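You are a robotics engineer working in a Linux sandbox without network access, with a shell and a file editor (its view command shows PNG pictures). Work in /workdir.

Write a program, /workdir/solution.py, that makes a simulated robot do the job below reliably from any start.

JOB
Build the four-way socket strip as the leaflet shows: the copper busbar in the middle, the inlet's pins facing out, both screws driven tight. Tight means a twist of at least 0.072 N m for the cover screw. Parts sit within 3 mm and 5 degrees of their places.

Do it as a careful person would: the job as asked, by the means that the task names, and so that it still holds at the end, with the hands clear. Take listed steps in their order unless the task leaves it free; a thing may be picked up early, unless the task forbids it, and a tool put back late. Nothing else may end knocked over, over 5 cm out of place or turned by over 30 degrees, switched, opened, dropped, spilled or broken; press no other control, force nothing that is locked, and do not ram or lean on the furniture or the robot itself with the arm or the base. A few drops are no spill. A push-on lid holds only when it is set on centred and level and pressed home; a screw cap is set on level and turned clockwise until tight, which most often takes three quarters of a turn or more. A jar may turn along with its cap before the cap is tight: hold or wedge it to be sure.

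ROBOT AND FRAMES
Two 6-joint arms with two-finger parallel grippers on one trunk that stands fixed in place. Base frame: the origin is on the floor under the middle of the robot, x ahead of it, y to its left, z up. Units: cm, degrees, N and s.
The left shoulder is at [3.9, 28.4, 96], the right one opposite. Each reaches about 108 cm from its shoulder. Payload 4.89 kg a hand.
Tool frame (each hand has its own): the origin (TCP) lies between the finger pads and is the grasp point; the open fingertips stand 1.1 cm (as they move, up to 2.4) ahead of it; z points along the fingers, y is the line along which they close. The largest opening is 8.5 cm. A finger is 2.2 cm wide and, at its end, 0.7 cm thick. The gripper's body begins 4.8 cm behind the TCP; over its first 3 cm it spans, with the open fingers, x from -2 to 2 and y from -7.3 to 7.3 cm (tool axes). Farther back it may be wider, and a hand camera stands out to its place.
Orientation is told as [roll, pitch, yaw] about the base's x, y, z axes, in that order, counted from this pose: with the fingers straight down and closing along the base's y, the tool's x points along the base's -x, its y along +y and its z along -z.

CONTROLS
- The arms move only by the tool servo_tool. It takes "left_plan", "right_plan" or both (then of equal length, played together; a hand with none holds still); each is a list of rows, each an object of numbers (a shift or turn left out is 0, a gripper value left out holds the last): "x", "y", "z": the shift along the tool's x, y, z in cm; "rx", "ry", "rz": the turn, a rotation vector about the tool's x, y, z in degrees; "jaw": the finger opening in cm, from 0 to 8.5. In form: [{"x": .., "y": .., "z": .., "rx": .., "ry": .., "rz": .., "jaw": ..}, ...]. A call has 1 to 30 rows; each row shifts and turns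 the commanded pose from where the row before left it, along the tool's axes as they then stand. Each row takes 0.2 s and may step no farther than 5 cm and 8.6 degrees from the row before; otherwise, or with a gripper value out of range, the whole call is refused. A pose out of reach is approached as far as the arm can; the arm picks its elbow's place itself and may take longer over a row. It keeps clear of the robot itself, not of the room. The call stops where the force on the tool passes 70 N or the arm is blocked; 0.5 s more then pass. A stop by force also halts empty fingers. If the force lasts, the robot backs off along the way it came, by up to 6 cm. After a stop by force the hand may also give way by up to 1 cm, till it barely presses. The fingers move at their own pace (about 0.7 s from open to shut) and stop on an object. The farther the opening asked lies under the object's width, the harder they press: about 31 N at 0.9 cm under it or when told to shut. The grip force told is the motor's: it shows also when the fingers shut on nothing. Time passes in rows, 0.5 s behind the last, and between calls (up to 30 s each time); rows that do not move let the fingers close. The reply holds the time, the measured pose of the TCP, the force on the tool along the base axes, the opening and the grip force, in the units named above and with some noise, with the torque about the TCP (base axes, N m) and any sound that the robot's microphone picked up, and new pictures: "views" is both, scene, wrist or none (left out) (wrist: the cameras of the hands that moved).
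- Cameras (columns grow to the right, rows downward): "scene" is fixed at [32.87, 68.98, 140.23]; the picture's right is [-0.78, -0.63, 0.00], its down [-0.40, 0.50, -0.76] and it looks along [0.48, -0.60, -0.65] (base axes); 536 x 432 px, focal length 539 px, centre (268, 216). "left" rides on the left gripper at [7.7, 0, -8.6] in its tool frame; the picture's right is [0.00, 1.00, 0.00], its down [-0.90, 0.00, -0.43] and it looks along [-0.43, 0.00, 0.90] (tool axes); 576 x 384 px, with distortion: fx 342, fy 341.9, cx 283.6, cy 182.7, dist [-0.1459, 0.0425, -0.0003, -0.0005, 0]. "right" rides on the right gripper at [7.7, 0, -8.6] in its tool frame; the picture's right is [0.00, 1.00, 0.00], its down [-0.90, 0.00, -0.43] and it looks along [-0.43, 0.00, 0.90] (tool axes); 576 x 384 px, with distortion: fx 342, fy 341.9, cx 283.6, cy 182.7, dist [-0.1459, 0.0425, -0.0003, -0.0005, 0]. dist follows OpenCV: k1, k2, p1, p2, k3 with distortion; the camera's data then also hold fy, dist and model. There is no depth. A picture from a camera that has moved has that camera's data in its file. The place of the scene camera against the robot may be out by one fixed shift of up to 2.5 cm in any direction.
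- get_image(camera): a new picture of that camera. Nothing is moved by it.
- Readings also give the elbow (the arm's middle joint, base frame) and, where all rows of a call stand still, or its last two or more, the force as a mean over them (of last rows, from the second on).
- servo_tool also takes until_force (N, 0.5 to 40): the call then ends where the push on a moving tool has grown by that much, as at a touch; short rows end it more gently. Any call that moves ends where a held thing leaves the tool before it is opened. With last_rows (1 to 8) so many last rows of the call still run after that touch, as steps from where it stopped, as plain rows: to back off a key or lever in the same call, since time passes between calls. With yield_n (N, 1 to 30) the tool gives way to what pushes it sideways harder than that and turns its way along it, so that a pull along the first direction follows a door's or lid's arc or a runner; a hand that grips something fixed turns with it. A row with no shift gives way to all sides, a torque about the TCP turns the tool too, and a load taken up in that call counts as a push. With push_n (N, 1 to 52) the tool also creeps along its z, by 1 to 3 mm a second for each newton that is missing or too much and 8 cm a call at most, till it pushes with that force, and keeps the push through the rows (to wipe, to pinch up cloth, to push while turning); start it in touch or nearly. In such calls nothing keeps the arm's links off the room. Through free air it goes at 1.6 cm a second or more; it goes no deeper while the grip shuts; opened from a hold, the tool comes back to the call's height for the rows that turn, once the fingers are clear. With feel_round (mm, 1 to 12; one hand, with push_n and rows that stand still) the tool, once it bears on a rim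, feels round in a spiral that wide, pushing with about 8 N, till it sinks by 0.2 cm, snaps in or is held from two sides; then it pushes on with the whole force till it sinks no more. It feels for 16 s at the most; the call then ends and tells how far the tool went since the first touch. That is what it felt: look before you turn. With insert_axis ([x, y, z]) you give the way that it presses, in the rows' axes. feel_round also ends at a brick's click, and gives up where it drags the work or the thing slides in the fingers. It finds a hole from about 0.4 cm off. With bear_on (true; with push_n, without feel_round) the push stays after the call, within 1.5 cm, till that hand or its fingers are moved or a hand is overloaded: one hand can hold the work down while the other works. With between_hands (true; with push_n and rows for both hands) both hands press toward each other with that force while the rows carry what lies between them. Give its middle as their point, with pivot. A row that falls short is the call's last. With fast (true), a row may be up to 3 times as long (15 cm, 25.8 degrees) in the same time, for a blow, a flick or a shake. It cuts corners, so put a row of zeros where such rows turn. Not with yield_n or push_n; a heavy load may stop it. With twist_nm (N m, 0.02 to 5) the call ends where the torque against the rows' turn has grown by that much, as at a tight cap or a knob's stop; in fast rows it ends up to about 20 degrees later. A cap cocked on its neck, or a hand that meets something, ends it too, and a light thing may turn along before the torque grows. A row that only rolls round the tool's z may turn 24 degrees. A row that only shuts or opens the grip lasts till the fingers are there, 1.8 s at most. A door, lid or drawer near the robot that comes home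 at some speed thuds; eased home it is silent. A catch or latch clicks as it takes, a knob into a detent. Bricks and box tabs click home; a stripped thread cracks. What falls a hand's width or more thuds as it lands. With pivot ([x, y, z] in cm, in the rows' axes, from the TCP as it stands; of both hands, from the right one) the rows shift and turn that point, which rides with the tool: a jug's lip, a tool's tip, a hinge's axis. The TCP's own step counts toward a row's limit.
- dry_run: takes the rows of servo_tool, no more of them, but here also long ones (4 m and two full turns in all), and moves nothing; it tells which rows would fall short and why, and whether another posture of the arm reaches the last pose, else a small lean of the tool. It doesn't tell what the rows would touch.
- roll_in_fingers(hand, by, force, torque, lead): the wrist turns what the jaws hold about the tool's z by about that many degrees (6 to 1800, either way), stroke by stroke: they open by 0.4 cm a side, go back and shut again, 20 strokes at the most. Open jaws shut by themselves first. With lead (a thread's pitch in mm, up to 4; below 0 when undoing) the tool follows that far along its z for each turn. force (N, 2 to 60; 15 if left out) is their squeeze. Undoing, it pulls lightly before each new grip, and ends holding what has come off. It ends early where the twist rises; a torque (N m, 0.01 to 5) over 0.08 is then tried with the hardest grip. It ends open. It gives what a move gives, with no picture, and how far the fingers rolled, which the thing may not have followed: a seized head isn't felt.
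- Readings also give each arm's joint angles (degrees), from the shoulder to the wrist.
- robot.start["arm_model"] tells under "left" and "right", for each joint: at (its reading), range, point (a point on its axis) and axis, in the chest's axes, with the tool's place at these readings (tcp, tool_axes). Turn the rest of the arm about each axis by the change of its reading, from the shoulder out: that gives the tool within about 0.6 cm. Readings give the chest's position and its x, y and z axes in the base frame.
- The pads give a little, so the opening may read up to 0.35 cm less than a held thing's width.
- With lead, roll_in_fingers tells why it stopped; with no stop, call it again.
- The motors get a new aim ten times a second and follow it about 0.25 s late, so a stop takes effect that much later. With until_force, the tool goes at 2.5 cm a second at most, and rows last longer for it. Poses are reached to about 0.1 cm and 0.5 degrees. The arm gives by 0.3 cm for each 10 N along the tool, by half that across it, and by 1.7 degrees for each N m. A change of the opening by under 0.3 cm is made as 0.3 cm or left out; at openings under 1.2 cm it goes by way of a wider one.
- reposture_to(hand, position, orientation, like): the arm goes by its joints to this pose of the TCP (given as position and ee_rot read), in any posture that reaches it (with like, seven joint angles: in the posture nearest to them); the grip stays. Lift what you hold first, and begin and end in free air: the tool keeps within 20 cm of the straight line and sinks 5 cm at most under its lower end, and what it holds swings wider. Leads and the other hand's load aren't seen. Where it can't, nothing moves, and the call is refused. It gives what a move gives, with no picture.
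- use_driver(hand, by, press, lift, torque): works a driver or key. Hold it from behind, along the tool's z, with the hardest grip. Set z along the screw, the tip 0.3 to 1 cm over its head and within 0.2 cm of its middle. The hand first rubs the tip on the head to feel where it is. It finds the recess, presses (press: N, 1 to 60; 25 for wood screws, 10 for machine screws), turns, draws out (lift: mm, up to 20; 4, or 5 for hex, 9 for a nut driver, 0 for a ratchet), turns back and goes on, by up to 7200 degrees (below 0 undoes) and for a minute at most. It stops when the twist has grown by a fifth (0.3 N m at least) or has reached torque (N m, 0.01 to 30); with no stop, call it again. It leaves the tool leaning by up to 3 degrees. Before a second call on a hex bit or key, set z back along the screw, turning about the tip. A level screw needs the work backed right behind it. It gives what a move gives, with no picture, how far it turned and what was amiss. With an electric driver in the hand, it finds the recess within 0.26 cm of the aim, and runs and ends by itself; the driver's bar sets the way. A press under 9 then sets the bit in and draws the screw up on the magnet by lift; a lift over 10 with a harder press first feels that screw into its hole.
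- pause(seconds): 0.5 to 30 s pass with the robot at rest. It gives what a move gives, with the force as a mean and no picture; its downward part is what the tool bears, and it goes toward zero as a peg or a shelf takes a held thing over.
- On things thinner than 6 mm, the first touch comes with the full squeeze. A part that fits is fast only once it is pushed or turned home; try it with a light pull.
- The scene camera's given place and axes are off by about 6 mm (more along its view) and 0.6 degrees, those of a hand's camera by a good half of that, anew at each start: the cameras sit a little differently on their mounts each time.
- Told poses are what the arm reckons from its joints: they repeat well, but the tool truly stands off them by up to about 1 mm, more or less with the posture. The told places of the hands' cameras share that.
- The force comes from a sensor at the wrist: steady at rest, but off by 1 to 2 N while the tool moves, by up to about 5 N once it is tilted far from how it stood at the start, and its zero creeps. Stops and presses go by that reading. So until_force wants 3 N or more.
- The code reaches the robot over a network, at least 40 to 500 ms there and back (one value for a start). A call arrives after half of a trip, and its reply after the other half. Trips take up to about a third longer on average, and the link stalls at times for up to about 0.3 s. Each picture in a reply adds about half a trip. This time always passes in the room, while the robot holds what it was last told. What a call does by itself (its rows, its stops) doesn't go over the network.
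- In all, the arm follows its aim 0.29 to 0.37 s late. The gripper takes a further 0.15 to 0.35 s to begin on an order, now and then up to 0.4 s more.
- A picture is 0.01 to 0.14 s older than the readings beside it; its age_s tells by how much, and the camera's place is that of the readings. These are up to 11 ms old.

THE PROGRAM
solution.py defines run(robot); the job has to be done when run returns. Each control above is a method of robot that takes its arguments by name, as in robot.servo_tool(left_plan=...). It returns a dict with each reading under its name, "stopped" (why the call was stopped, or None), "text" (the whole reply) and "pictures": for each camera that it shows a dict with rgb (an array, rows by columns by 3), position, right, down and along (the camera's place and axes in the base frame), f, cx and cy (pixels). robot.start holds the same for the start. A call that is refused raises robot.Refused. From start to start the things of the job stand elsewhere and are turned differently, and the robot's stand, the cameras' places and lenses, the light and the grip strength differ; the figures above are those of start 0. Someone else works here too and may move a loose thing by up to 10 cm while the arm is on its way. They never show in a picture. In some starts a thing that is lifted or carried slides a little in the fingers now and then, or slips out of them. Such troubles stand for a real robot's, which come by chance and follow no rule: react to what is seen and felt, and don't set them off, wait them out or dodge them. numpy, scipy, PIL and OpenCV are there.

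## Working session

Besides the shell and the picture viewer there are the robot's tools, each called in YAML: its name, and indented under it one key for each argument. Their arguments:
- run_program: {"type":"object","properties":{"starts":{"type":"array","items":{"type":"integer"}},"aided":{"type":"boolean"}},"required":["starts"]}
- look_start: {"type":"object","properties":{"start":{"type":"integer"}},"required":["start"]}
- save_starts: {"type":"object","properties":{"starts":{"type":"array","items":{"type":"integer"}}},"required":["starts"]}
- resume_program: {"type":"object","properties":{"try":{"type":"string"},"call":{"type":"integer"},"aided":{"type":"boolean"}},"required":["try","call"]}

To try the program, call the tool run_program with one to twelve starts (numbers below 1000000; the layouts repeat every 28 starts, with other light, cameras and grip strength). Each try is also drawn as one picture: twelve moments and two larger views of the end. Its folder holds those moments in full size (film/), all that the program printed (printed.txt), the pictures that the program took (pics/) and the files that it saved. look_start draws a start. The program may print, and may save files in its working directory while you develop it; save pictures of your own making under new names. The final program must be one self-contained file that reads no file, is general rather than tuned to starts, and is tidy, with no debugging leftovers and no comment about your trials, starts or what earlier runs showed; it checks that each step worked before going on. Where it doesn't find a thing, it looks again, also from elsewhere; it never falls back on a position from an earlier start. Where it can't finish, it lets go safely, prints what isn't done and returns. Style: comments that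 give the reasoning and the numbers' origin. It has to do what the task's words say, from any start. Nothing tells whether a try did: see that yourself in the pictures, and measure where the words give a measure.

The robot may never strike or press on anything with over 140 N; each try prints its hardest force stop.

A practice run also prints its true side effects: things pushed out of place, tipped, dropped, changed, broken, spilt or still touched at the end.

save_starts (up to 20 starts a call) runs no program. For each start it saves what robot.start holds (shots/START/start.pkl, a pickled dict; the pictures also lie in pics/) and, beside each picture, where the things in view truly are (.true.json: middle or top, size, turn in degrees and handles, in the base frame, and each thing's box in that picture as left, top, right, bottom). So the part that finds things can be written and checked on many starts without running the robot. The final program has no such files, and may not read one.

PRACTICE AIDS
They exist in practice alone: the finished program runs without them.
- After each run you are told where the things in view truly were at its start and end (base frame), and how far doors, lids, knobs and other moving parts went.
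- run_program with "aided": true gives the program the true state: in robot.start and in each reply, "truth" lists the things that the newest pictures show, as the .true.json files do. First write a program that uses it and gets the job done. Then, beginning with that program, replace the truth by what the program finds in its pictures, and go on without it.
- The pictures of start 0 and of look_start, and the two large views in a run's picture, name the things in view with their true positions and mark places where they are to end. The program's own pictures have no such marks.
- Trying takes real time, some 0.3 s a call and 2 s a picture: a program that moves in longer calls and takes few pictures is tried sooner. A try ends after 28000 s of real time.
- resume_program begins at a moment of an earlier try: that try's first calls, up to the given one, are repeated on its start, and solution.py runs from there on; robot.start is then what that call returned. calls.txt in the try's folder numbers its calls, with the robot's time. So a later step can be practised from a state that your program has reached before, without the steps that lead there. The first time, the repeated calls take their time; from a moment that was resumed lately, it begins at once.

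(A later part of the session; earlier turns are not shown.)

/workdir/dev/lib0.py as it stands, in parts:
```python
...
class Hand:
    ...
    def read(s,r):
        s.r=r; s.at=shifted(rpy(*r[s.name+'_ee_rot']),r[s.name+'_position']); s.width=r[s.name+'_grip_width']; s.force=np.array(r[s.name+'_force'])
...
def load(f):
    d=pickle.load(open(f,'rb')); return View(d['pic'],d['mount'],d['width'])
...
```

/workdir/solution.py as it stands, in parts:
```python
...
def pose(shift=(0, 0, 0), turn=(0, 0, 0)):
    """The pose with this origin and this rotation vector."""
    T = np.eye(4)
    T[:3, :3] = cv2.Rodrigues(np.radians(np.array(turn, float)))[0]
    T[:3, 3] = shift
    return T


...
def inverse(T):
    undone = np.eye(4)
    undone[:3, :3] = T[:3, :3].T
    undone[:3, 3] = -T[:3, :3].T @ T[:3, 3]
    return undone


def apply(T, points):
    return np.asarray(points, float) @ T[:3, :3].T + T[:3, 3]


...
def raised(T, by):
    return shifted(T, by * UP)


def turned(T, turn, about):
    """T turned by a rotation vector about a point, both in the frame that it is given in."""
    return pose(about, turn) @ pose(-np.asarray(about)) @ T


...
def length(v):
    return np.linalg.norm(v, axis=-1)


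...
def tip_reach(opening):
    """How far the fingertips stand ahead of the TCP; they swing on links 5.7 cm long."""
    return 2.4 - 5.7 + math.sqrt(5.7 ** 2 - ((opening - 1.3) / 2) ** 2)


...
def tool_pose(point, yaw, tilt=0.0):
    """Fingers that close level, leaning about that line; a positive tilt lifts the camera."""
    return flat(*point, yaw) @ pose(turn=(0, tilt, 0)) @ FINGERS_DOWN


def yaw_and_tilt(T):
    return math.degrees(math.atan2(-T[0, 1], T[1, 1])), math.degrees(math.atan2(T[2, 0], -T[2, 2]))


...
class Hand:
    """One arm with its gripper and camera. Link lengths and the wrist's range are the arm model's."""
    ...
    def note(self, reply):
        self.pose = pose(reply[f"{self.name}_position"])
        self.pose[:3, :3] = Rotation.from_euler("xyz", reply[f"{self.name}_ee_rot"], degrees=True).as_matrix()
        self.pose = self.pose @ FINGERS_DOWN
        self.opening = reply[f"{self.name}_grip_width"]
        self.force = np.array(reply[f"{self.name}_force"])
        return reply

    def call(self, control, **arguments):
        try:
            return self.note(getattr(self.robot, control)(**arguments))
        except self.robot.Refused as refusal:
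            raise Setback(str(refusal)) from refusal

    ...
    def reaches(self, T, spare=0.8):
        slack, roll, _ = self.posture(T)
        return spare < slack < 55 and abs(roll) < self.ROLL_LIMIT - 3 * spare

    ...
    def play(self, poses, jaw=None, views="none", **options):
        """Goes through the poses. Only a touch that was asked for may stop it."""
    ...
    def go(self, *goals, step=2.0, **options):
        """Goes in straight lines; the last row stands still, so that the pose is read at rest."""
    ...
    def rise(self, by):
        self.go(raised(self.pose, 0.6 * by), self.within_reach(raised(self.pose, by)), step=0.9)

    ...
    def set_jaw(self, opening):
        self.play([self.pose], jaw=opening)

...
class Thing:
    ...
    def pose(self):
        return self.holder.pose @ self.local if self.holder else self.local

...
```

resume_program:
  try: "026_start45"
  call: 611
  aided: true

```text
start 45: the program ran to its end; ended at 1707 s after 33 calls; force stops 0; side effects: way switch is still touched; way cover is still touched; way shutter3 does not stay where it was left; way shutter0 does not stay where it was left; way insert2 does not stay where it was left; way bar1 does not stay where it was left; picture: runs/031_start45/film.png
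truly, at the start (base frame, cm): strip base middle [84.3, -14.9, 75.7], turned -90.0 degrees; brass busbar middle [74.2, 13.9, 75.2], turned -99.0 degrees; copper busbar middle [108.0, 19.9, 74.8], turned -77.0 degrees; brass busbar middle [77.7, 13.4, 75.2], turned -99.0 degrees; socket insert middle [65.2, 10.6, 75.1], turned -176.0 degrees; safety shutter middle [68.6, -40.5, 74.5], turned 63.0 degrees; socket insert middle [93.1, 7.8, 75.1], turned -8.0 degrees; safety shutter middle [69.1, -24.4, 74.5], turned -136.0 degrees; socket insert middle [68.7, 28.4, 75.1], turned 37.0 degrees; safety shutter middle [84.8, -37.7, 74.5], turned -132.0 degrees; socket insert middle [70.6, -0.8, 75.1], turned 129.0 degrees; safety shutter middle [75.8, -47.9, 74.5], turned -110.0 degrees; power inlet middle [76.9, -39.8, 75.2], turned 44.0 degrees; overload cutout middle [85.8, -45.2, 75.8], turned 97.0 degrees; surge block middle [73.7, -17.4, 75.1], turned -2.0 degrees; rocker unit middle [99.4, -34.8, 75.9], turned 108.0 degrees
truly, at the end (base frame, cm): strip base middle [84.4, -15.2, 76.0], turned -90.0 degrees; socket insert middle [84.3, -13.4, 75.8], turned 91.0 degrees; safety shutter middle [84.5, -13.4, 77.1], turned -89.0 degrees; power inlet middle [84.3, -0.4, 76.0], turned -108.0 degrees; rocker unit middle [84.7, -6.6, 77.0], turned 85.0 degrees; pilot lens middle [82.7, -9.0, 76.7], turned -114.0 degrees; strip cover middle [84.8, -16.3, 76.8], turned -89.0 degrees; cover screw middle [84.9, -10.2, 77.6], turned -115.0 degrees; bar holder middle [77.7, 13.4, 74.5], turned -99.0 degrees; leaflet middle [116.8, -15.5, 87.3], turned -84.0 degrees; screw holder middle [92.8, -43.0, 74.8], turned -90.0 degrees
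7 opening 0.0
done 7
```

View /workdir/runs/031_start45/film.png

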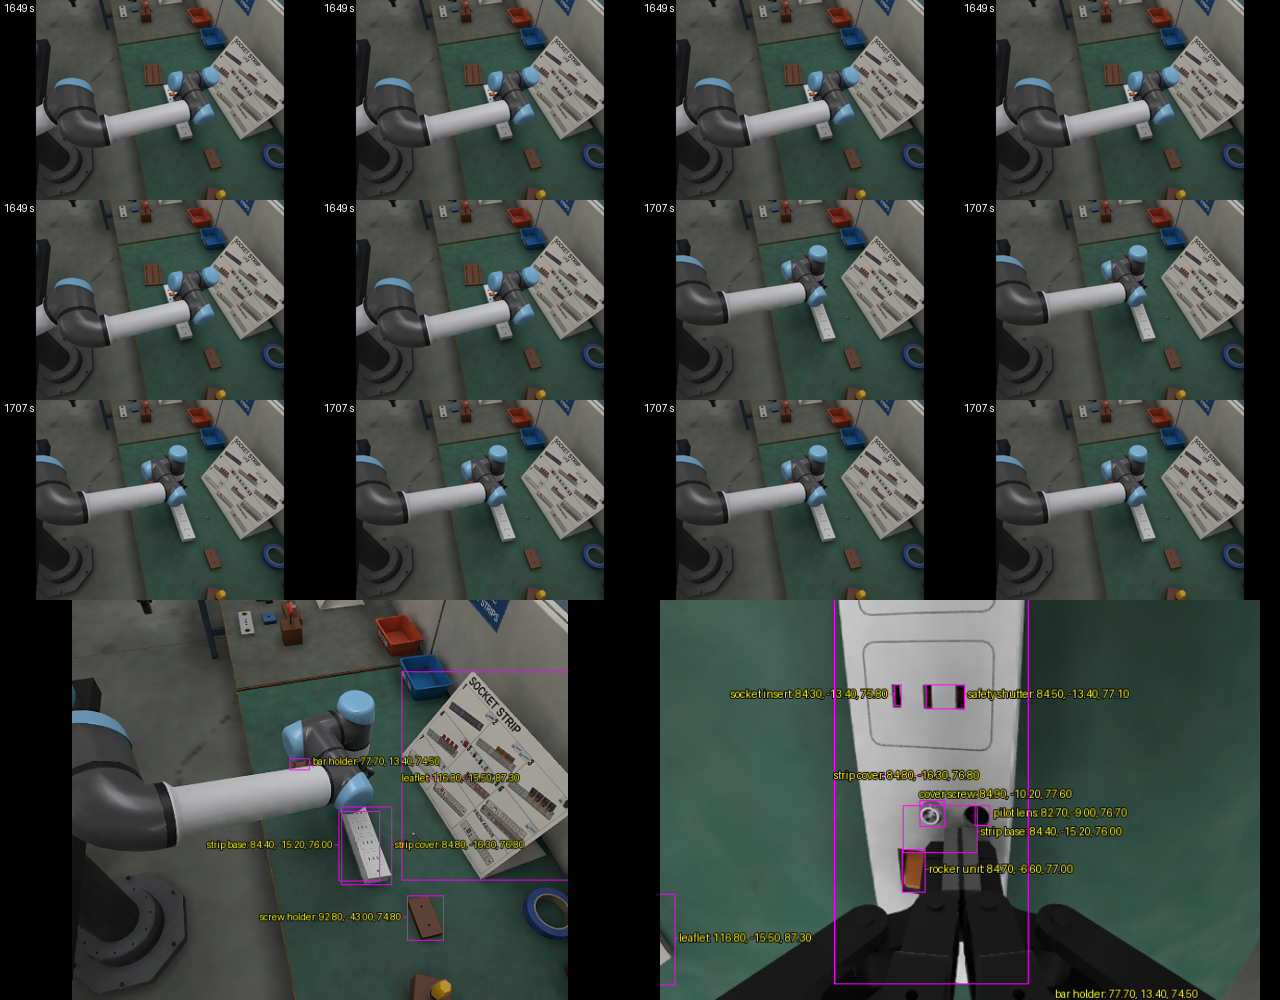

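```bash
cd /workdir && ls runs/031_start45/film; tail -35 runs/031_start45/calls.txt | tr '\n' ';'
```

```text
00_1649s.png
01_1649s.png
02_1649s.png
03_1649s.png
04_1649s.png
05_1649s.png
06_1707s.png
07_1707s.png
08_1707s.png
09_1707s.png
10_1707s.png
11_1707s.png
```

```bash
cd /workdir && cat > dev/e11.py <<'E'

import pickle
def run(robot):
    st = robot.start; robot.start = pickle.load(open('/workdir/shots/0/start.pkl', 'rb'))
    h = Hand(robot, 'right'); h.note(st); log = open('log.txt', 'w')
    h.set_jaw(3.0); h.rise(4)
    rng = np.random.default_rng(SEED); hole = np.array([84.2, -8.8, 77.4]); out = []
    T0 = tool_pose((hole[0], hole[1], 77.7 + 0.25 + 2.39), 90, 0)
    h.go(raised(T0, 3), views='wrist'); h.go(T0, step=0.6)
    def show(k, tag, r):
        t = {t['name']: t for t in r['truth']}
        print(k, tag, h.opening, r['right_force'], *[(n[6:9], t[n]['centre'], t[n]['tilt'], t[n]['yaw']) for n in ('strip base', 'strip cover', 'cover screw')], r['stopped'] or '', *[l for l in r['text'].split('\n') if 'heard' in l], file=log, flush=True)
        return t
    for k in range(COUNT):
        try:
            t = show(k, 'grip', h.play([h.pose], jaw=0))
            if abs(h.opening - 0.87) > 0.15: print(k, 'opening', h.opening); break
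            up = raised(h.pose, rng.uniform(0.65, 0.85)); tilt = rng.uniform(TILT) * rng.choice([-1, 1]); hole[:2] = t['cover screw']['centre'][:2]
            show(k, 'up', h.go(up, step=0.4))
            show(k, f'tilt {tilt:.1f}', h.go(turned(up, tilt * up[:3, 1] + rng.normal(0, 1) * up[:3, 0], hole), step=0.4))
            t = show(k, 'open', h.call('servo_tool', right_plan=[dict(jaw=h.opening + OPEN)]))
            if abs(t['strip cover']['centre'][2] - 76.2) > 0.15: break
            T0[:2, 3] = t['cover screw']['centre'][:2]
            h.go(T0, jaw=2.6, step=0.5)
        except Setback as e: print(k, e); break
    print('done', k)
E
cat src/*.py > solution.py; sed 's/SEED/1/; s/COUNT/30/; s/OPEN/0.55/; s/TILT/3, 6/' dev/e11.py >> solution.py
```

```text
(no output)
```

resume_program:
  try: "026_start45"
  call: 611
  aided: true

```text
start 45: the program ran to its end; ended at 1775 s after 83 calls; force stops 0; side effects: none; picture: runs/032_start45/film.png
truly, at the start (base frame, cm): strip base middle [84.3, -14.9, 75.7], turned -90.0 degrees; brass busbar middle [74.2, 13.9, 75.2], turned -99.0 degrees; copper busbar middle [108.0, 19.9, 74.8], turned -77.0 degrees; brass busbar middle [77.7, 13.4, 75.2], turned -99.0 degrees; socket insert middle [65.2, 10.6, 75.1], turned -176.0 degrees; safety shutter middle [68.6, -40.5, 74.5], turned 63.0 degrees; socket insert middle [93.1, 7.8, 75.1], turned -8.0 degrees; safety shutter middle [69.1, -24.4, 74.5], turned -136.0 degrees; socket insert middle [68.7, 28.4, 75.1], turned 37.0 degrees; safety shutter middle [84.8, -37.7, 74.5], turned -132.0 degrees; socket insert middle [70.6, -0.8, 75.1], turned 129.0 degrees; safety shutter middle [75.8, -47.9, 74.5], turned -110.0 degrees;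 power inlet middle [76.9, -39.8, 75.2], turned 44.0 degrees; overload cutout middle [85.8, -45.2, 75.8], turned 97.0 degrees; surge block middle [73.7, -17.4, 75.1], turned -2.0 degrees; rocker unit middle [99.4, -34.8, 75.9], turned 108.0 degrees
truly, at the end (base frame, cm): strip base middle [85.5, -14.4, 75.7], turned -73.0 degrees; safety shutter middle [86.2, -17.0, 76.9], turned -74.0 degrees; safety shutter middle [84.9, -12.7, 76.9], turned -74.0 degrees; power inlet middle [81.1, 0.0, 75.6], turned -73.0 degrees; rocker unit middle [82.8, -5.6, 76.3], turned 106.0 degrees; pilot lens middle [82.0, -9.0, 76.2], turned -129.0 degrees; strip cover middle [85.5, -14.5, 76.4], turned -73.0 degrees; cover screw middle [84.2, -8.7, 78.0], turned 156.0 degrees; bar holder middle [77.7, 13.4, 74.5], turned -99.0 degrees; leaflet middle [116.8, -15.5, 87.3], turned -84.0 degrees; screw holder middle [92.8, -43.0, 74.8], turned -90.0 degrees
done 15
```

```bash
cd /workdir && cat runs/032_start45/log.txt | tr -d "'," | cut -c1-190 | head -40
```

```text
0 grip 0.91 [1.0 -0.1 2.0] (bas [84.2 -15.0 75.7] 0 -90.0) (cov [84.2 -15.0 76.2] 1 -90.0) (scr [84.2 -8.8 77.4] 0 149.0) 
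0 up 0.91 [1.2 -0.3 -0.9] (bas [84.2 -15.0 75.7] 0 -90.0) (cov [84.2 -15.0 76.2] 0 -90.0) (scr [84.2 -8.7 78.1] 1 149.0) 
0 tilt -5.9 0.91 [0.7 0.4 -0.4] (bas [84.2 -15.0 75.7] 0 -90.0) (cov [84.2 -15.0 76.2] 0 -90.0) (scr [84.2 -8.9 78.2] 6 150.0) 
0 open 1.47 [1.4 0.0 -0.3] (bas [84.0 -15.0 75.7] 0 -91.0) (cov [84.0 -15.1 76.2] 0 -91.0) (scr [84.5 -9.2 77.7] 0 138.0) 
1 grip 0.88 [1.4 -0.8 0.3] (bas [84.0 -15.0 75.7] 0 -91.0) (cov [84.0 -15.1 76.2] 0 -91.0) (scr [84.4 -9.2 77.7] 0 138.0) 
1 up 0.88 [0.8 -0.2 -3.2] (bas [84.0 -15.1 76.1] 1 -91.0) (cov [84.0 -15.1 76.6] 1 -91.0) (scr [84.5 -9.2 78.2] 1 138.0) 
1 tilt -4.3 0.88 [1.0 -0.5 -3.3] (bas [84.1 -15.1 76.1] 1 -90.0) (cov [84.1 -15.2 76.6] 1 -90.0) (scr [84.4 -9.3 78.2] 1 139.0) 
1 open 1.41 [1.1 0.1 -0.3] (bas [84.1 -15.1 75.7] 0 -90.0) (cov [84.1 -15.2 76.2] 0 -90.0) (scr [84.4 -9.3 77.7] 0 139.0) 
2 grip 0.88 [0.9 -0.2 -0.2] (bas [84.1 -15.1 75.7] 0 -89.0) (cov [84.1 -15.1 76.2] 0 -89.0) (scr [84.3 -9.2 77.7] 0 140.0) 
2 up 0.88 [0.8 -0.3 -4.3] (bas [84.1 -15.1 76.1] 1 -89.0) (cov [84.1 -15.2 76.6] 1 -89.0) (scr [84.3 -9.3 78.2] 1 140.0) 
2 tilt -4.6 0.88 [0.7 -0.5 -3.6] (bas [84.2 -15.3 76.2] 2 -89.0) (cov [84.2 -15.4 76.7] 2 -89.0) (scr [84.4 -9.5 78.3] 2 140.0) 
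2 open 1.47 [0.8 -0.2 -0.1] (bas [84.2 -15.3 75.7] 0 -89.0) (cov [84.2 -15.3 76.2] 0 -89.0) (scr [84.4 -9.4 77.7] 0 141.0) 
3 grip 0.88 [0.6 -1.3 0.4] (bas [84.2 -15.3 75.7] 0 -89.0) (cov [84.2 -15.3 76.2] 0 -88.0) (scr [84.4 -9.4 77.7] 0 141.0) 
3 up 0.88 [1.1 -0.4 -3.5] (bas [84.2 -15.3 76.2] 2 -88.0) (cov [84.2 -15.4 76.7] 2 -88.0) (scr [84.4 -9.5 78.3] 2 141.0) 
3 tilt -4.0 0.88 [1.4 0.7 -3.5] (bas [84.3 -15.5 76.1] 2 -88.0) (cov [84.3 -15.5 76.7] 2 -88.0) (scr [84.4 -9.7 78.3] 2 141.0) 
3 open 1.47 [1.3 0.2 0.1] (bas [84.3 -15.5 75.7] 0 -88.0) (cov [84.3 -15.5 76.2] 0 -88.0) (scr [84.4 -9.6 77.7] 0 141.0) 
4 grip 0.88 [1.3 0.3 -0.4] (bas [84.3 -15.5 75.7] 0 -88.0) (cov [84.3 -15.5 76.2] 0 -87.0) (scr [84.4 -9.6 77.7] 0 142.0) 
4 up 0.88 [0.8 -0.3 -3.7] (bas [84.4 -15.5 76.1] 1 -87.0) (cov [84.4 -15.5 76.6] 2 -87.0) (scr [84.4 -9.6 78.3] 2 142.0) 
4 tilt 4.4 0.88 [1.0 0.6 -3.0] (bas [84.4 -15.5 76.1] 2 -87.0) (cov [84.4 -15.5 76.7] 2 -87.0) (scr [84.4 -9.7 78.3] 2 142.0) 
4 open 1.47 [1.7 0.1 -0.1] (bas [84.4 -15.5 75.7] 0 -87.0) (cov [84.4 -15.5 76.3] 0 -87.0) (scr [84.4 -9.6 77.7] 0 143.0) 
5 grip 0.88 [1.1 0.5 0.0] (bas [84.4 -15.5 75.7] 0 -86.0) (cov [84.4 -15.5 76.3] 0 -86.0) (scr [84.3 -9.6 77.7] 0 143.0) 
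5 up 0.88 [1.4 0.1 -3.7] (bas [84.5 -15.5 76.1] 2 -86.0) (cov [84.5 -15.6 76.7] 2 -86.0) (scr [84.4 -9.7 78.3] 2 143.0) 
5 tilt -3.8 0.88 [1.1 -0.3 -3.6] (bas [84.4 -15.6 76.1] 1 -85.0) (cov [84.4 -15.7 76.6] 2 -85.0) (scr [84.3 -9.8 78.3] 2 144.0) 
5 open 1.47 [1.5 -0.3 -0.7] (bas [84.4 -15.6 75.7] 0 -85.0) (cov [84.5 -15.7 76.3] 0 -85.0) (scr [84.3 -9.7 77.8] 0 144.0) 
6 grip 0.88 [1.0 0.8 0.5] (bas [84.4 -15.6 75.7] 0 -85.0) (cov [84.4 -15.6 76.3] 0 -85.0) (scr [84.3 -9.7 77.8] 0 144.0) 
6 up 0.88 [0.8 -0.7 -4.1] (bas [84.4 -15.6 76.1] 2 -85.0) (cov [84.5 -15.7 76.7] 2 -85.0) (scr [84.2 -9.8 78.3] 2 145.0) 
6 tilt -4.5 0.88 [1.1 0.0 -3.8] (bas [84.6 -15.8 76.1] 2 -84.0) (cov [84.6 -15.9 76.7] 2 -84.0) (scr [84.3 -10.0 78.3] 2 145.0) 
6 open 1.47 [1.5 0.2 -0.4] (bas [84.6 -15.9 75.7] 0 -84.0) (cov [84.6 -15.9 76.3] 0 -84.0) (scr [84.3 -10.0 77.8] 1 145.0) 
7 grip 0.88 [-0.2 -0.5 0.2] (bas [84.6 -15.9 75.7] 0 -84.0) (cov [84.6 -15.9 76.3] 0 -84.0) (scr [84.3 -10.0 77.8] 0 145.0) 
7 up 0.88 [0.9 0.1 -3.6] (bas [84.6 -15.9 76.2] 2 -83.0) (cov [84.6 -15.9 76.7] 2 -83.0) (scr [84.2 -10.1 78.4] 2 146.0) 
7 tilt 4.6 0.88 [0.8 0.0 -3.9] (bas [84.7 -15.7 76.2] 2 -83.0) (cov [84.7 -15.8 76.7] 2 -83.0) (scr [84.3 -9.9 78.4] 2 146.0) 
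7 open 1.47 [1.5 0.0 0.0] (bas [84.7 -15.7 75.7] 0 -83.0) (cov [84.7 -15.8 76.3] 0 -83.0) (scr [84.3 -9.9 77.8] 0 146.0) 
8 grip 0.88 [1.0 -0.4 -0.5] (bas [84.7 -15.7 75.7] 0 -83.0) (cov [84.7 -15.7 76.3] 0 -83.0) (scr [84.3 -9.8 77.8] 0 146.0) 
8 up 0.88 [0.8 0.1 -3.5] (bas [84.7 -15.7 76.1] 2 -82.0) (cov [84.7 -15.7 76.7] 2 -82.0) (scr [84.3 -9.9 78.4] 2 147.0) 
8 tilt -5.9 0.88 [1.5 0.0 -4.1] (bas [84.8 -15.8 76.1] 2 -82.0) (cov [84.8 -15.9 76.7] 2 -82.0) (scr [84.3 -10.0 78.4] 2 147.0) 
8 open 1.47 [1.7 -0.4 -0.7] (bas [84.8 -15.8 75.7] 0 -82.0) (cov [84.8 -15.8 76.3] 0 -82.0) (scr [84.3 -9.9 77.8] 1 148.0) 
9 grip 0.88 [0.1 0.3 0.5] (bas [84.8 -15.8 75.7] 0 -82.0) (cov [84.8 -15.8 76.3] 0 -82.0) (scr [84.3 -9.9 77.8] 0 148.0) 
9 up 0.88 [1.1 -1.4 -3.8] (bas [84.8 -15.7 76.1] 2 -81.0) (cov [84.8 -15.8 76.7] 2 -81.0) (scr [84.3 -9.9 78.4] 2 148.0) 
9 tilt 5.3 0.88 [0.7 0.2 -3.6] (bas [84.9 -15.5 76.2] 2 -80.0) (cov [84.9 -15.5 76.8] 2 -80.0) (scr [84.3 -9.7 78.6] 2 149.0) 
9 open 1.47 [1.6 0.4 -0.1] (bas [84.9 -15.4 75.7] 0 -80.0) (cov [85.0 -15.4 76.3] 0 -80.0) (scr [84.3 -9.6 77.9] 1 149.0) 
```

```bash
cd /workdir && python3 - <<'E'
s=open('dev/e11.py').read()
s=s.replace("if abs(t['strip cover']['centre'][2] - 76.2) > 0.15: break","""c = lambda t, n: np.array(t[n]['centre']); kick = max(length(c(t, n) - c(b, n)) for n in ('strip base', 'strip cover'))
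            print(f"{b['cover screw']['tilt']}/{c(b, 'cover screw')[2]}" + f'!{kick:.1f}' * int(kick > 0.12), end=' ')
            if abs(c(t, 'cover screw')[2] - 77.4) > 0.15 or kick > 0.25: print('BAD', t['cover screw']['centre'], t['cover screw']['tilt']); break""")
s=s.replace("            show(k, f'tilt","            b = show(k, f'tilt").replace("rng.uniform(0.65, 0.85)","rng.uniform(LIFT)")
open('dev/e11.py','w').write(s)
E
cat > dev/mk11.sh <<'E'
#!/bin/bash
cd /workdir; cat src/*.py > solution.py; sed "s/SEED/$1/; s/COUNT/$2/; s/OPEN/$3/; s/TILT/$4/; s/LIFT/$5/" dev/e11.py >> solution.py; python3 -m py_compile solution.py; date
E
chmod +x dev/mk11.sh; dev/mk11.sh 2 30 2.0 "4, 6" "0.65, 0.85"
```

```text
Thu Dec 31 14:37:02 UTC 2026
```

resume_program:
  try: "026_start45"
  call: 611
  aided: true

```text
start 45: the program ran to its end; ended at 1668 s after 8 calls; force stops 0; side effects: none; picture: runs/033_start45/film.png
truly, at the start (base frame, cm): strip base middle [84.3, -14.9, 75.7], turned -90.0 degrees; brass busbar middle [74.2, 13.9, 75.2], turned -99.0 degrees; copper busbar middle [108.0, 19.9, 74.8], turned -77.0 degrees; brass busbar middle [77.7, 13.4, 75.2], turned -99.0 degrees; socket insert middle [65.2, 10.6, 75.1], turned -176.0 degrees; safety shutter middle [68.6, -40.5, 74.5], turned 63.0 degrees; socket insert middle [93.1, 7.8, 75.1], turned -8.0 degrees; safety shutter middle [69.1, -24.4, 74.5], turned -136.0 degrees; socket insert middle [68.7, 28.4, 75.1], turned 37.0 degrees; safety shutter middle [84.8, -37.7, 74.5], turned -132.0 degrees; socket insert middle [70.6, -0.8, 75.1], turned 129.0 degrees; safety shutter middle [75.8, -47.9, 74.5], turned -110.0 degrees; power inlet middle [76.9, -39.8, 75.2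], turned 44.0 degrees; overload cutout middle [85.8, -45.2, 75.8], turned 97.0 degrees; surge block middle [73.7, -17.4, 75.1], turned -2.0 degrees; rocker unit middle [99.4, -34.8, 75.9], turned 108.0 degrees
truly, at the end (base frame, cm): strip base middle [84.1, -15.0, 75.7], turned -90.0 degrees; socket insert middle [84.1, -17.6, 75.5], turned 90.0 degrees; socket insert middle [84.1, -13.2, 75.5], turned 90.0 degrees; safety shutter middle [84.1, -17.6, 76.9], turned -90.0 degrees; safety shutter middle [84.1, -13.2, 76.9], turned -90.0 degrees; power inlet middle [84.2, 0.0, 75.6], turned -90.0 degrees; overload cutout middle [83.0, -2.7, 76.3], turned 90.0 degrees; rocker unit middle [84.3, -5.8, 76.5], turned 90.0 degrees; pilot lens middle [82.6, -8.8, 76.2], turned -135.0 degrees; strip cover middle [84.4, -15.0, 76.2], turned -90.0 degrees; cover screw middle [84.6, -8.8, 77.7], turned 152.0 degrees; bar holder middle [77.7, 13.4, 74.5], turned -99.0 degrees; leaflet middle [116.8, -15.5, 87.3], turned -84.0 degrees; screw holder middle [92.8, -43.0, 74.8], turned -90.0 degrees
6/78.1!0.2 BAD [84.6, -8.8, 77.7] 4
done 0
```

```bash
cd /workdir && dev/mk11.sh 3 30 0.8 "0.5, 3.5" "0.55, 0.85"
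```

```text
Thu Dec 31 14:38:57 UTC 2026
```

resume_program:
  try: "026_start45"
  call: 611
  aided: true

```text
start 45: the program ran to its end; ended at 1738 s after 58 calls; force stops 0; side effects: none; picture: runs/034_start45/film.png
truly, at the start (base frame, cm): strip base middle [84.3, -14.9, 75.7], turned -90.0 degrees; brass busbar middle [74.2, 13.9, 75.2], turned -99.0 degrees; copper busbar middle [108.0, 19.9, 74.8], turned -77.0 degrees; brass busbar middle [77.7, 13.4, 75.2], turned -99.0 degrees; socket insert middle [65.2, 10.6, 75.1], turned -176.0 degrees; safety shutter middle [68.6, -40.5, 74.5], turned 63.0 degrees; socket insert middle [93.1, 7.8, 75.1], turned -8.0 degrees; safety shutter middle [69.1, -24.4, 74.5], turned -136.0 degrees; socket insert middle [68.7, 28.4, 75.1], turned 37.0 degrees; safety shutter middle [84.8, -37.7, 74.5], turned -132.0 degrees; socket insert middle [70.6, -0.8, 75.1], turned 129.0 degrees; safety shutter middle [75.8, -47.9, 74.5], turned -110.0 degrees; power inlet middle [76.9, -39.8, 75.2], turned 44.0 degrees; overload cutout middle [85.8, -45.2, 75.8], turned 97.0 degrees; surge block middle [73.7, -17.4, 75.1], turned -2.0 degrees; rocker unit middle [99.4, -34.8, 75.9], turned 108.0 degrees
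truly, at the end (base frame, cm): strip base middle [84.3, -14.9, 75.7], turned -90.0 degrees; safety shutter middle [84.3, -17.6, 76.9], turned -90.0 degrees; safety shutter middle [84.3, -13.1, 76.9], turned -90.0 degrees; power inlet middle [84.3, 0.1, 75.6], turned -90.0 degrees; overload cutout middle [83.1, -2.7, 76.3], turned 90.0 degrees; rocker unit middle [84.3, -5.8, 76.3], turned 89.0 degrees; strip cover middle [84.4, -15.0, 76.3], turned -90.0 degrees; cover screw middle [84.7, -8.7, 77.6], turned -39.0 degrees; bar holder middle [77.7, 13.4, 74.5], turned -99.0 degrees; leaflet middle [116.8, -15.5, 87.3], turned -84.0 degrees; screw holder middle [92.8, -43.0, 74.8], turned -90.0 degrees
2/78.0 2/78.0 3/78.0 2/78.2 3/78.3 2/78.2 2/78.3 3/78.1!0.2 2/78.0 4/78.3 2/78.2 BAD [84.7, -8.7, 77.6] 5
done 10
```

```bash
cd /workdir && dev/mk11.sh 4 30 0.8 "4, 7" "0.98, 1.08"
```

```text
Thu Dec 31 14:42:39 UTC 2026
```

resume_program:
  try: "026_start45"
  call: 611
  aided: true

```text
start 45: the program ran to its end; ended at 1683 s after 18 calls; force stops 0; side effects: none; picture: runs/035_start45/film.png
truly, at the start (base frame, cm): strip base middle [84.3, -14.9, 75.7], turned -90.0 degrees; brass busbar middle [74.2, 13.9, 75.2], turned -99.0 degrees; copper busbar middle [108.0, 19.9, 74.8], turned -77.0 degrees; brass busbar middle [77.7, 13.4, 75.2], turned -99.0 degrees; socket insert middle [65.2, 10.6, 75.1], turned -176.0 degrees; safety shutter middle [68.6, -40.5, 74.5], turned 63.0 degrees; socket insert middle [93.1, 7.8, 75.1], turned -8.0 degrees; safety shutter middle [69.1, -24.4, 74.5], turned -136.0 degrees; socket insert middle [68.7, 28.4, 75.1], turned 37.0 degrees; safety shutter middle [84.8, -37.7, 74.5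], turned -132.0 degrees; socket insert middle [70.6, -0.8, 75.1], turned 129.0 degrees; safety shutter middle [75.8, -47.9, 74.5], turned -110.0 degrees; power inlet middle [76.9, -39.8, 75.2], turned 44.0 degrees; overload cutout middle [85.8, -45.2, 75.8], turned 97.0 degrees; surge block middle [73.7, -17.4, 75.1], turned -2.0 degrees; rocker unit middle [99.4, -34.8, 75.9], turned 108.0 degrees
truly, at the end (base frame, cm): strip base middle [84.3, -15.0, 75.7], turned -90.0 degrees; socket insert middle [84.2, -17.6, 75.5], turned 90.0 degrees; socket insert middle [84.2, -13.2, 75.5], turned 90.0 degrees; safety shutter middle [84.3, -17.6, 76.9], turned -90.0 degrees; safety shutter middle [84.3, -13.2, 76.9], turned -90.0 degrees; power inlet middle [84.4, 0.0, 75.6], turned -91.0 degrees; rocker unit middle [84.0, -5.8, 76.6], turned 90.0 degrees; pilot lens middle [82.4, -8.8, 76.3], turned -146.0 degrees; strip cover middle [83.9, -15.0, 76.2], turned -90.0 degrees; cover screw middle [83.5, -9.3, 77.6], turned 148.0 degrees; bar holder middle [77.7, 13.4, 74.5], turned -99.0 degrees; leaflet middle [116.8, -15.5, 87.3], turned -84.0 degrees; screw holder middle [92.8, -43.0, 74.8], turned -90.0 degrees
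5/78.5 5/78.5 7/78.5!0.3 BAD [83.5, -9.3, 77.6] 8
done 2
```

```bash
cd /workdir
cat > dev/e12.py <<'E'

import pickle
def run(robot):
    st = robot.start; robot.start = pickle.load(open('/workdir/shots/0/start.pkl', 'rb'))
    h = Hand(robot, 'right'); h.note(st); log = open('log.txt', 'w')
    d = pickle.load(open('/workdir/runs/026_start45/v156.pkl', 'rb')); local = inverse(d['pose']) @ [T for n, T, held in d['things'] if held][0]
    def show(k, tag, r):
        t = {t['name']: t for t in r['truth']}
        print(k, tag, h.opening, r['right_force'], r['right_moment'], *[(n[6:9], t[n]['centre'], t[n]['tilt']) for n in ('strip base', 'strip cover', 'cover screw')], (r['stopped'] or '')[:20], *[l for l in r['text'].split('\n') if 'heard' in l], file=log, flush=True)
        return t
    show(0, 'look', h.play([h.pose], views='wrist'))
    head = apply(h.pose @ local, 2.16 * UP); print('head in tool', apply(local, 2.16 * UP), tip_reach(0.87))
    def swing(to, head, T0):
        goal = turned(T0, (to - yaw_and_tilt(T0)[1]) * T0[:3, 1], head); a = yaw_and_tilt(h.pose)[1]
        n = max(1, math.ceil(abs(to - a) / 2))
        poses = [turned(T0, (x - yaw_and_tilt(T0)[1]) * T0[:3, 1], head) for x in np.linspace(a, to, n + 1)[1:]]
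        return h.play(poses + poses[-1:])
    T0 = h.pose
    for to in (-22, -15, -8, 0, 8, 4): show(0, f'tilt {to} {yaw_and_tilt(h.pose)[1]:.1f}', swing(to, head, T0))
    z = h.pose[2, 3]; r = h.go(raised(h.pose, -1.2), step=0.08, until_force=4); show(0, f'down {z - h.pose[2, 3]:.2f}', r)
    h.play([h.pose], views='wrist')
    show(0, 'open', h.play([h.pose], jaw=h.opening + 0.6))
E
cat src/*.py dev/e12.py > solution.py
```

```text
(no output)
```

resume_program:
  try: "026_start45"
  call: 611
  aided: true

```text
start 45: the program ran to its end; ended at 1672 s after 10 calls; force stops 0; side effects: none; picture: runs/036_start45/film.png
truly, at the start (base frame, cm): strip base middle [84.3, -14.9, 75.7], turned -90.0 degrees; brass busbar middle [74.2, 13.9, 75.2], turned -99.0 degrees; copper busbar middle [108.0, 19.9, 74.8], turned -77.0 degrees; brass busbar middle [77.7, 13.4, 75.2], turned -99.0 degrees; socket insert middle [65.2, 10.6, 75.1], turned -176.0 degrees; safety shutter middle [68.6, -40.5, 74.5], turned 63.0 degrees; socket insert middle [93.1, 7.8, 75.1], turned -8.0 degrees; safety shutter middle [69.1, -24.4, 74.5], turned -136.0 degrees; socket insert middle [68.7, 28.4, 75.1], turned 37.0 degrees; safety shutter middle [84.8, -37.7, 74.5], turned -132.0 degrees; socket insert middle [70.6, -0.8, 75.1], turned 129.0 degrees; safety shutter middle [75.8, -47.9, 74.5], turned -110.0 degrees; power inlet middle [76.9, -39.8, 75.2], turned 44.0 degrees; overload cutout middle [85.8, -45.2, 75.8], turned 97.0 degrees; surge block middle [73.7, -17.4, 75.1], turned -2.0 degrees; rocker unit middle [99.4, -34.8, 75.9], turned 108.0 degrees
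truly, at the end (base frame, cm): strip base middle [84.3, -15.2, 75.7], turned -90.0 degrees; safety shutter middle [84.3, -22.2, 76.9], turned -90.0 degrees; safety shutter middle [84.3, -17.8, 76.9], turned -91.0 degrees; safety shutter middle [84.3, -13.4, 76.9], turned -90.0 degrees; power inlet middle [84.3, -0.2, 75.6], turned -90.0 degrees; rocker unit middle [84.3, -6.0, 76.3], turned 90.0 degrees; strip cover middle [84.2, -15.2, 76.2], turned -90.0 degrees; cover screw middle [84.3, -9.0, 77.4], turned -36.0 degrees; bar holder middle [77.7, 13.4, 74.5], turned -99.0 degrees; leaflet middle [116.8, -15.5, 87.3], turned -84.0 degrees; screw holder middle [92.8, -43.0, 74.8], turned -90.0 degrees
head in tool [-0.91179165 -0.02893519  1.98429046] 2.3959437321659
```

```bash
cd /workdir && cat runs/036_start45/log.txt | tr -d "'," | cut -c1-190 | head -40
```

```text
0 look 0.88 [0.8 -1.5 0.7] [0.18 0.07 -0.04] (bas [84.2 -15.0 75.7] 0) (cov [84.2 -15.0 76.2] 0) (scr [84.3 -8.9 78.1] 5) 
0 tilt -22 -29.4 0.88 [0.2 1.9 -0.1] [0.26 0.23 -0.03] (bas [84.2 -15.0 75.7] 0) (cov [84.2 -15.0 76.2] 0) (scr [84.3 -8.9 78.1] 0) 
0 tilt -15 -22.4 0.88 [-0.5 2.2 -0.2] [0.18 0.24 -0.01] (bas [84.2 -15.1 75.7] 0) (cov [84.2 -15.0 76.2] 0) (scr [84.3 -8.9 78.1] 1) 
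0 tilt -8 -14.9 0.88 [1.0 3.0 -1.1] [0.17 0.26 -0.03] (bas [84.3 -15.1 75.7] 0) (cov [84.3 -15.1 76.2] 0) (scr [84.3 -9.0 78.2] 1) 
0 tilt 0 -8.2 0.88 [0.5 1.4 -0.6] [0.17 0.26 -0.02] (bas [84.3 -15.1 75.7] 0) (cov [84.3 -15.1 76.2] 0) (scr [84.3 -9.0 78.2] 1) 
0 tilt 8 0.3 0.88 [0.1 2.8 -1.4] [0.09 0.16 -0.05] (bas [84.3 -15.2 75.7] 0) (cov [84.3 -15.1 76.2] 0) (scr [84.4 -9.0 78.2] 2) 
0 tilt 4 8.1 0.88 [1.0 0.5 -0.3] [-0.06 0.13 -0.03] (bas [84.3 -15.2 75.7] 0) (cov [84.3 -15.1 76.2] 0) (scr [84.3 -9.0 78.2] 3) 
0 down 0.76 0.88 [1.6 0.0 0.2] [0.02 0.17 -0.02] (bas [84.3 -15.2 75.7] 0) (cov [84.2 -15.2 76.2] 0) (scr [84.3 -9.0 77.4] 0) stopped in row 16 (r
0 open 1.47 [1.0 -0.3 0.0] [0.05 0.12 -0.01] (bas [84.3 -15.2 75.7] 0) (cov [84.2 -15.2 76.2] 0) (scr [84.3 -9.0 77.4] 0) 
```

```bash
cd /workdir && python3 - <<'E'
s=open('dev/e12.py').read()
s=s.replace("for to in (-22, -15, -8, 0, 8, 4): show(0, f'tilt {to} {yaw_and_tilt(h.pose)[1]:.1f}', swing(to, head, T0))","swing(6, head, T0); swing(3, head, T0)")
s=s.replace("    h.play([h.pose], views='wrist')\n    show(0, 'open', h.play([h.pose], jaw=h.opening + 0.6))\n","""    t = show(0, 'open', h.play([h.pose], jaw=h.opening + 0.6))
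    rng = np.random.default_rng(5); c = lambda t, n: np.array(t[n]['centre'])
    for k in range(1, 29):
        yaw = 126 if k < 3 else [90, 40, 0, -20, 150, 175, 110][k // 4 % 7] + rng.uniform(-8, 8)
        head = c(t, 'cover screw') + 1.0 * UP
        T0 = tool_pose(head, yaw, 0) @ pose((0.85, 0, -2.0))
        if not h.reaches(turned(T0, -29 * T0[:3, 1], head), 0.3): print('skip', round(yaw), end=' '); continue
        h.go(raised(h.pose, 1.5), raised(T0, 1.5), T0, jaw=1.8, step=0.7)
        b = show(k, 'grip', h.play([h.pose], jaw=0))
        if abs(h.opening - 0.87) > 0.15: print(k, 'opening', h.opening); break
        lift = rng.uniform(0.66, 0.85); h.go(raised(h.pose, lift)); head = head + lift * UP + rng.normal(0, 0.04, 3); T0 = h.pose
        try:
            t1 = show(k, 'away', swing(-29, head, T0)); t2 = show(k, 'back', swing(5, head, T0))
            z = h.pose[2, 3]; r = h.go(raised(h.pose, -1.3), step=0.1, until_force=4); t3 = show(k, f'down {z - h.pose[2, 3]:.2f}', r)
            t = show(k, 'open', h.play([h.pose], jaw=h.opening + 0.6))
        except Setback as e: print(k, e); break
        print(f"{yaw:.0f}:{t2['cover screw']['tilt']}/{c(t3, 'cover screw')[2]}/{length(c(t, 'strip base') - c(b, 'strip base')):.1f}", end=' ')
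        if abs(c(t, 'cover screw')[2] - 77.4) > 0.15 or abs(c(t, 'strip cover')[2] - 76.2) > 0.15: print('BAD', t['cover screw']['centre'], t['cover screw']['tilt']); break
""")
open('dev/e13.py','w').write(s)
E
cat src/*.py dev/e13.py > solution.py; python3 -m py_compile solution.py
```

```text
(no output)
```

resume_program:
  try: "026_start45"
  call: 611
  aided: true

```text
start 45: the program ran to its end; ended at 2031 s after 145 calls; force stops 0; side effects: none; picture: runs/037_start45/film.png
truly, at the start (base frame, cm): strip base middle [84.3, -14.9, 75.7], turned -90.0 degrees; brass busbar middle [74.2, 13.9, 75.2], turned -99.0 degrees; copper busbar middle [108.0, 19.9, 74.8], turned -77.0 degrees; brass busbar middle [77.7, 13.4, 75.2], turned -99.0 degrees; socket insert middle [65.2, 10.6, 75.1], turned -176.0 degrees; safety shutter middle [68.6, -40.5, 74.5], turned 63.0 degrees; socket insert middle [93.1, 7.8, 75.1], turned -8.0 degrees; safety shutter middle [69.1, -24.4, 74.5], turned -136.0 degrees; socket insert middle [68.7, 28.4, 75.1], turned 37.0 degrees; safety shutter middle [84.8, -37.7, 74.5], turned -132.0 degrees; socket insert middle [70.6, -0.8, 75.1], turned 129.0 degrees; safety shutter middle [75.8, -47.9, 74.5], turned -110.0 degrees; power inlet middle [76.9, -39.8, 75.2], turned 44.0 degrees; overload cutout middle [85.8, -45.2, 75.8], turned 97.0 degrees; surge block middle [73.7, -17.4, 75.1], turned -2.0 degrees; rocker unit middle [99.4, -34.8, 75.9], turned 108.0 degrees
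truly, at the end (base frame, cm): strip base middle [84.1, -14.9, 75.7], turned -87.0 degrees; safety shutter middle [84.2, -17.5, 76.9], turned -87.0 degrees; safety shutter middle [84.0, -13.0, 76.9], turned -88.0 degrees; power inlet middle [83.4, 0.1, 75.6], turned -87.0 degrees; overload cutout middle [82.2, -2.8, 76.2], turned 93.0 degrees; rocker unit middle [83.6, -5.7, 76.3], turned 93.0 degrees; strip cover middle [84.1, -14.9, 76.2], turned -87.0 degrees; cover screw middle [83.8, -8.7, 77.4], turned -41.0 degrees; bar holder middle [77.7, 13.4, 74.5], turned -99.0 degrees; leaflet middle [116.8, -15.5, 87.3], turned -84.0 degrees; screw holder middle [92.8, -43.0, 74.8], turned -90.0 degrees
head in tool [-0.91179165 -0.02893519  1.98429046] 2.3959437321659
126:5/77.4/0.1 126:2/77.4/0.0 83:1/77.4/0.1 48:4/77.4/0.1 43:4/77.4/0.1 33:3/77.4/0.0 46:5/77.4/0.0 -1:4/77.4/0.0 -6:2/77.4/0.1 -3:3/77.4/0.1 -8:6/77.4/0.1 -13:5/77.4/0.0 -16:5/77.4/0.0 -18:6/77.4/0.0 -15:4/77.4/0.0 skip 153 skip 152 skip 157 skip 158 skip 179 skip 180 skip 169 skip 178 116:2/77.4/0.1 107:3/77.4/0.0 117:5/77.4/0.1 115:3/77.4/0.1 95:0/77.4/0.1
```

```bash
cd /workdir; f() { sed -n "/^$2s /,/^$3s /p" runs/026_start$1/log.txt | grep -v "confirm base\|settled\|>> stopped\| held " | cut -c1-150; echo; }; f 48 225 440 | head -34; f 45 1089 1200 | head -14; f 31 2545 2952 | grep -v "confirm screwdriver's\|>>" | head -24
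```

```text
242s c86 p30 looked for brass busbar 0.42 True ['brass busbar']
310s c110 p41 looked for brass busbar 0.30 ('0.38', '[79.91 28.38 75.23 | 5.2 -4.9 85.6]') []
310s c110 p41 plan brass busbar left tool[0.29, 0.02, 3.39] open 2.2 goal[85.9, 7.9, 77.8] yt[86.0, 6.0]
316s c112 p42 confirm brass busbar 0.56 [-0.01 -0.01 0.00 | -0.0 -0.0 -0.0] 0.56 0.56
323s c116 p42 gripped brass busbar 0.15 0.22 [0.01 0.05 -0.01 | 0.2 0.1 0.2]
342s c125 p44 touch gap 0.10 [-0.06 -0.04 -0.11 | -0.2 0.1 -0.2] [0.0, -0.2, 1.2]
361s c133 p47 inspect brass busbar 0.56 [0.01 0.01 0.02 | 1.2 3.4 -0.1] False 0.56 0.55
361s c133 p47 SETBACK the brass busbar does not sit as it should
378s c140 p50 looked for brass busbar 0.42 ('0.64', '[85.58 3.28 74.71 | -0.6 4.5 85.9]') []
378s c140 p50 plan brass busbar left tool[-0.14, 0.1, 3.19] open 1.6 goal[85.9, 7.5, 77.6] yt[86.0, -3.0]
383s c142 p51 confirm brass busbar 0.68 [0.00 0.02 -0.00 | -0.0 0.0 0.1] 0.67 0.68
391s c146 p51 gripped brass busbar 0.15 0.22 [-0.02 0.04 0.01 | -0.4 -0.4 -0.1]
410s c155 p53 touch gap -0.04 [-0.02 0.01 0.04 | -0.1 0.1 0.1] [-0.4, -0.3, 0.8]
429s c163 p56 inspect brass busbar 0.80 [0.05 0.02 -0.08 | 0.7 0.1 -0.1] True 0.80 0.80
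429s c163 p56 === step 3
429s c163 p56 plan copper busbar left tool[0.0, 0.0, 3.45] open 2.2 goal[87.3, 7.5, 77.9] yt[86.0, 0.0]
440s c166 p57 confirm copper busbar 0.77 [0.02 -0.04 -0.00 | -0.0 0.0 -0.0] 0.77 0.77

1110s c414 p104 looked for surge block 0.42 ('0.44', '[85.40 -2.78 76.54 | 127.2 126.9 0.3]') []
1110s c414 p104 plan surge block None
1110s c414 p104 SETBACK no hand can take the surge block where it lies
1159s c421 p107 looked for surge block 0.42 ('0.53', '[85.45 -2.78 74.34 | -0.7 -0.6 89.2]') []
1178s c427 p110 inspect surge block 0.54 [-0.13 -0.52 0.06 | -13.6 3.7 0.3] True 0.49 0.54
1178s c427 p110 === step 13
1178s c427 p110 plan cutout right tool[-0.0, -0.0, 3.3] open 3.4 goal[82.8, -2.8, 77.7] yt[0.0, 0.0]
1184s c429 p111 confirm cutout 0.74 [0.01 -0.01 0.00 | -0.0 0.0 2.1] 0.74 0.74
1192s c433 p111 gripped cutout 1.41 1.40 [-0.00 0.02 -0.05 | -0.3 -0.6 -0.3]
1221s c445 p113 touch gap 0.03 [-0.02 -0.03 -0.03 | -0.1 -0.2 -0.0] [1.8, -0.5, 1.1]
1244s c453 p116 inspect cutout 0.72 [-0.03 0.02 -0.10 | 1.1 0.2 -0.5] True 0.72 0.72
1244s c453 p116 === step 14
1244s c453 p116 plan pilot lens right tool[-0.0, -0.0, 3.4] open 3.2 goal[82.4, -8.8, 77.8] yt[-0.0, 0.0]
1254s c455 p117 confirm pilot lens 0.65 [-0.01 0.02 -0.00 | -0.0 0.0 -6.7] 0.65 0.64
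2545s c793 p172 SETBACK the screwdriver does not go into its seat
2565s c803 p174 touch gap 4.27 [0.02 -0.00 -4.27 | -0.1 -0.1 -0.2] [0.7, -0.5, 2.7]
2599s c807 p174 felt -1.16 [0.00 -0.03 1.16 | -0.3 0.3 -1.5] [-0.1, 0.1, 0.3]
2623s c815 p177 inspect screwdriver 0.19 [1.94 0.44 -0.46 | -0.1 -7.6 22.2] False 0.15 0.19
2623s c815 p177 SETBACK the screwdriver does not sit as it should
2642s c822 p180 looked for screwdriver 0.42 True ['screwdriver']
2706s c846 p191 looked for screwdriver 0.30 ('0.51', '[83.12 -54.52 80.34 | -2.7 89.6 1.7]') []
2723s c852 p194 head [-0.06, 0.06, -0.08] 0.86
2723s c852 p194 plan screwdriver None
2723s c852 p194 move screwdriver right tool[-2.03, -0.02, 11.41] open 4.6 goal[68.0, -4.5, 77.4] yt[60.0, -6.0] False
2732s c854 p195 confirm screwdriver 0.55 [-0.00 0.07 0.06 | 0.4 0.0 -0.0] 0.55 0.52
2741s c858 p195 gripped screwdriver 2.61 2.56 [-0.00 0.01 -0.01 | -0.0 0.1 -0.1]
2755s c862 p195 set down -0.13
2760s c864 p195 plan screwdriver right tool[-1.76, 0.0, 12.49] open 4.6 goal[91.3, -54.4, 87.3] yt[3.0, -39.0]
2764s c866 p196 confirm screwdriver 0.63 [0.00 -0.05 0.00 | 0.1 0.0 -0.0] 0.63 0.63
2773s c870 p196 gripped screwdriver 2.61 2.56 [0.07 0.02 0.00 | -0.2 0.3 0.0]
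2796s c879 p198 touch gap 4.79 [-2.99 0.03 -3.74 | 0.4 -0.5 -0.1] [1.4, 0.5, 1.7]
2816s c881 p198 felt 4.73 [-2.94 -0.15 -3.71 | -0.1 -0.9 -0.1] [1.2, 0.9, 4.2]
2832s c889 p200 touch gap 4.77 [-2.96 0.03 -3.75 | -0.0 -0.4 -0.3] [0.2, 1.1, 2.0]
2853s c891 p200 felt 4.68 [-3.15 -0.05 -3.48 | -0.2 -0.9 -0.3] [1.4, 0.7, 3.7]
2877s c903 p202 touch gap 4.66 [-2.94 0.03 -3.62 | 0.1 -0.4 -0.2] [0.9, 0.0, 2.3]
2897s c905 p202 felt 4.54 [-3.07 0.15 -3.36 | 0.3 -0.7 -0.2] [0.9, 0.7, 1.8]
2899s c906 p202 SETBACK the screwdriver does not go into its seat
2921s c917 p204 touch gap 4.46 [-2.79 -0.03 -3.47 | 0.2 -0.3 0.0] [1.4, -0.2, 2.3]
```

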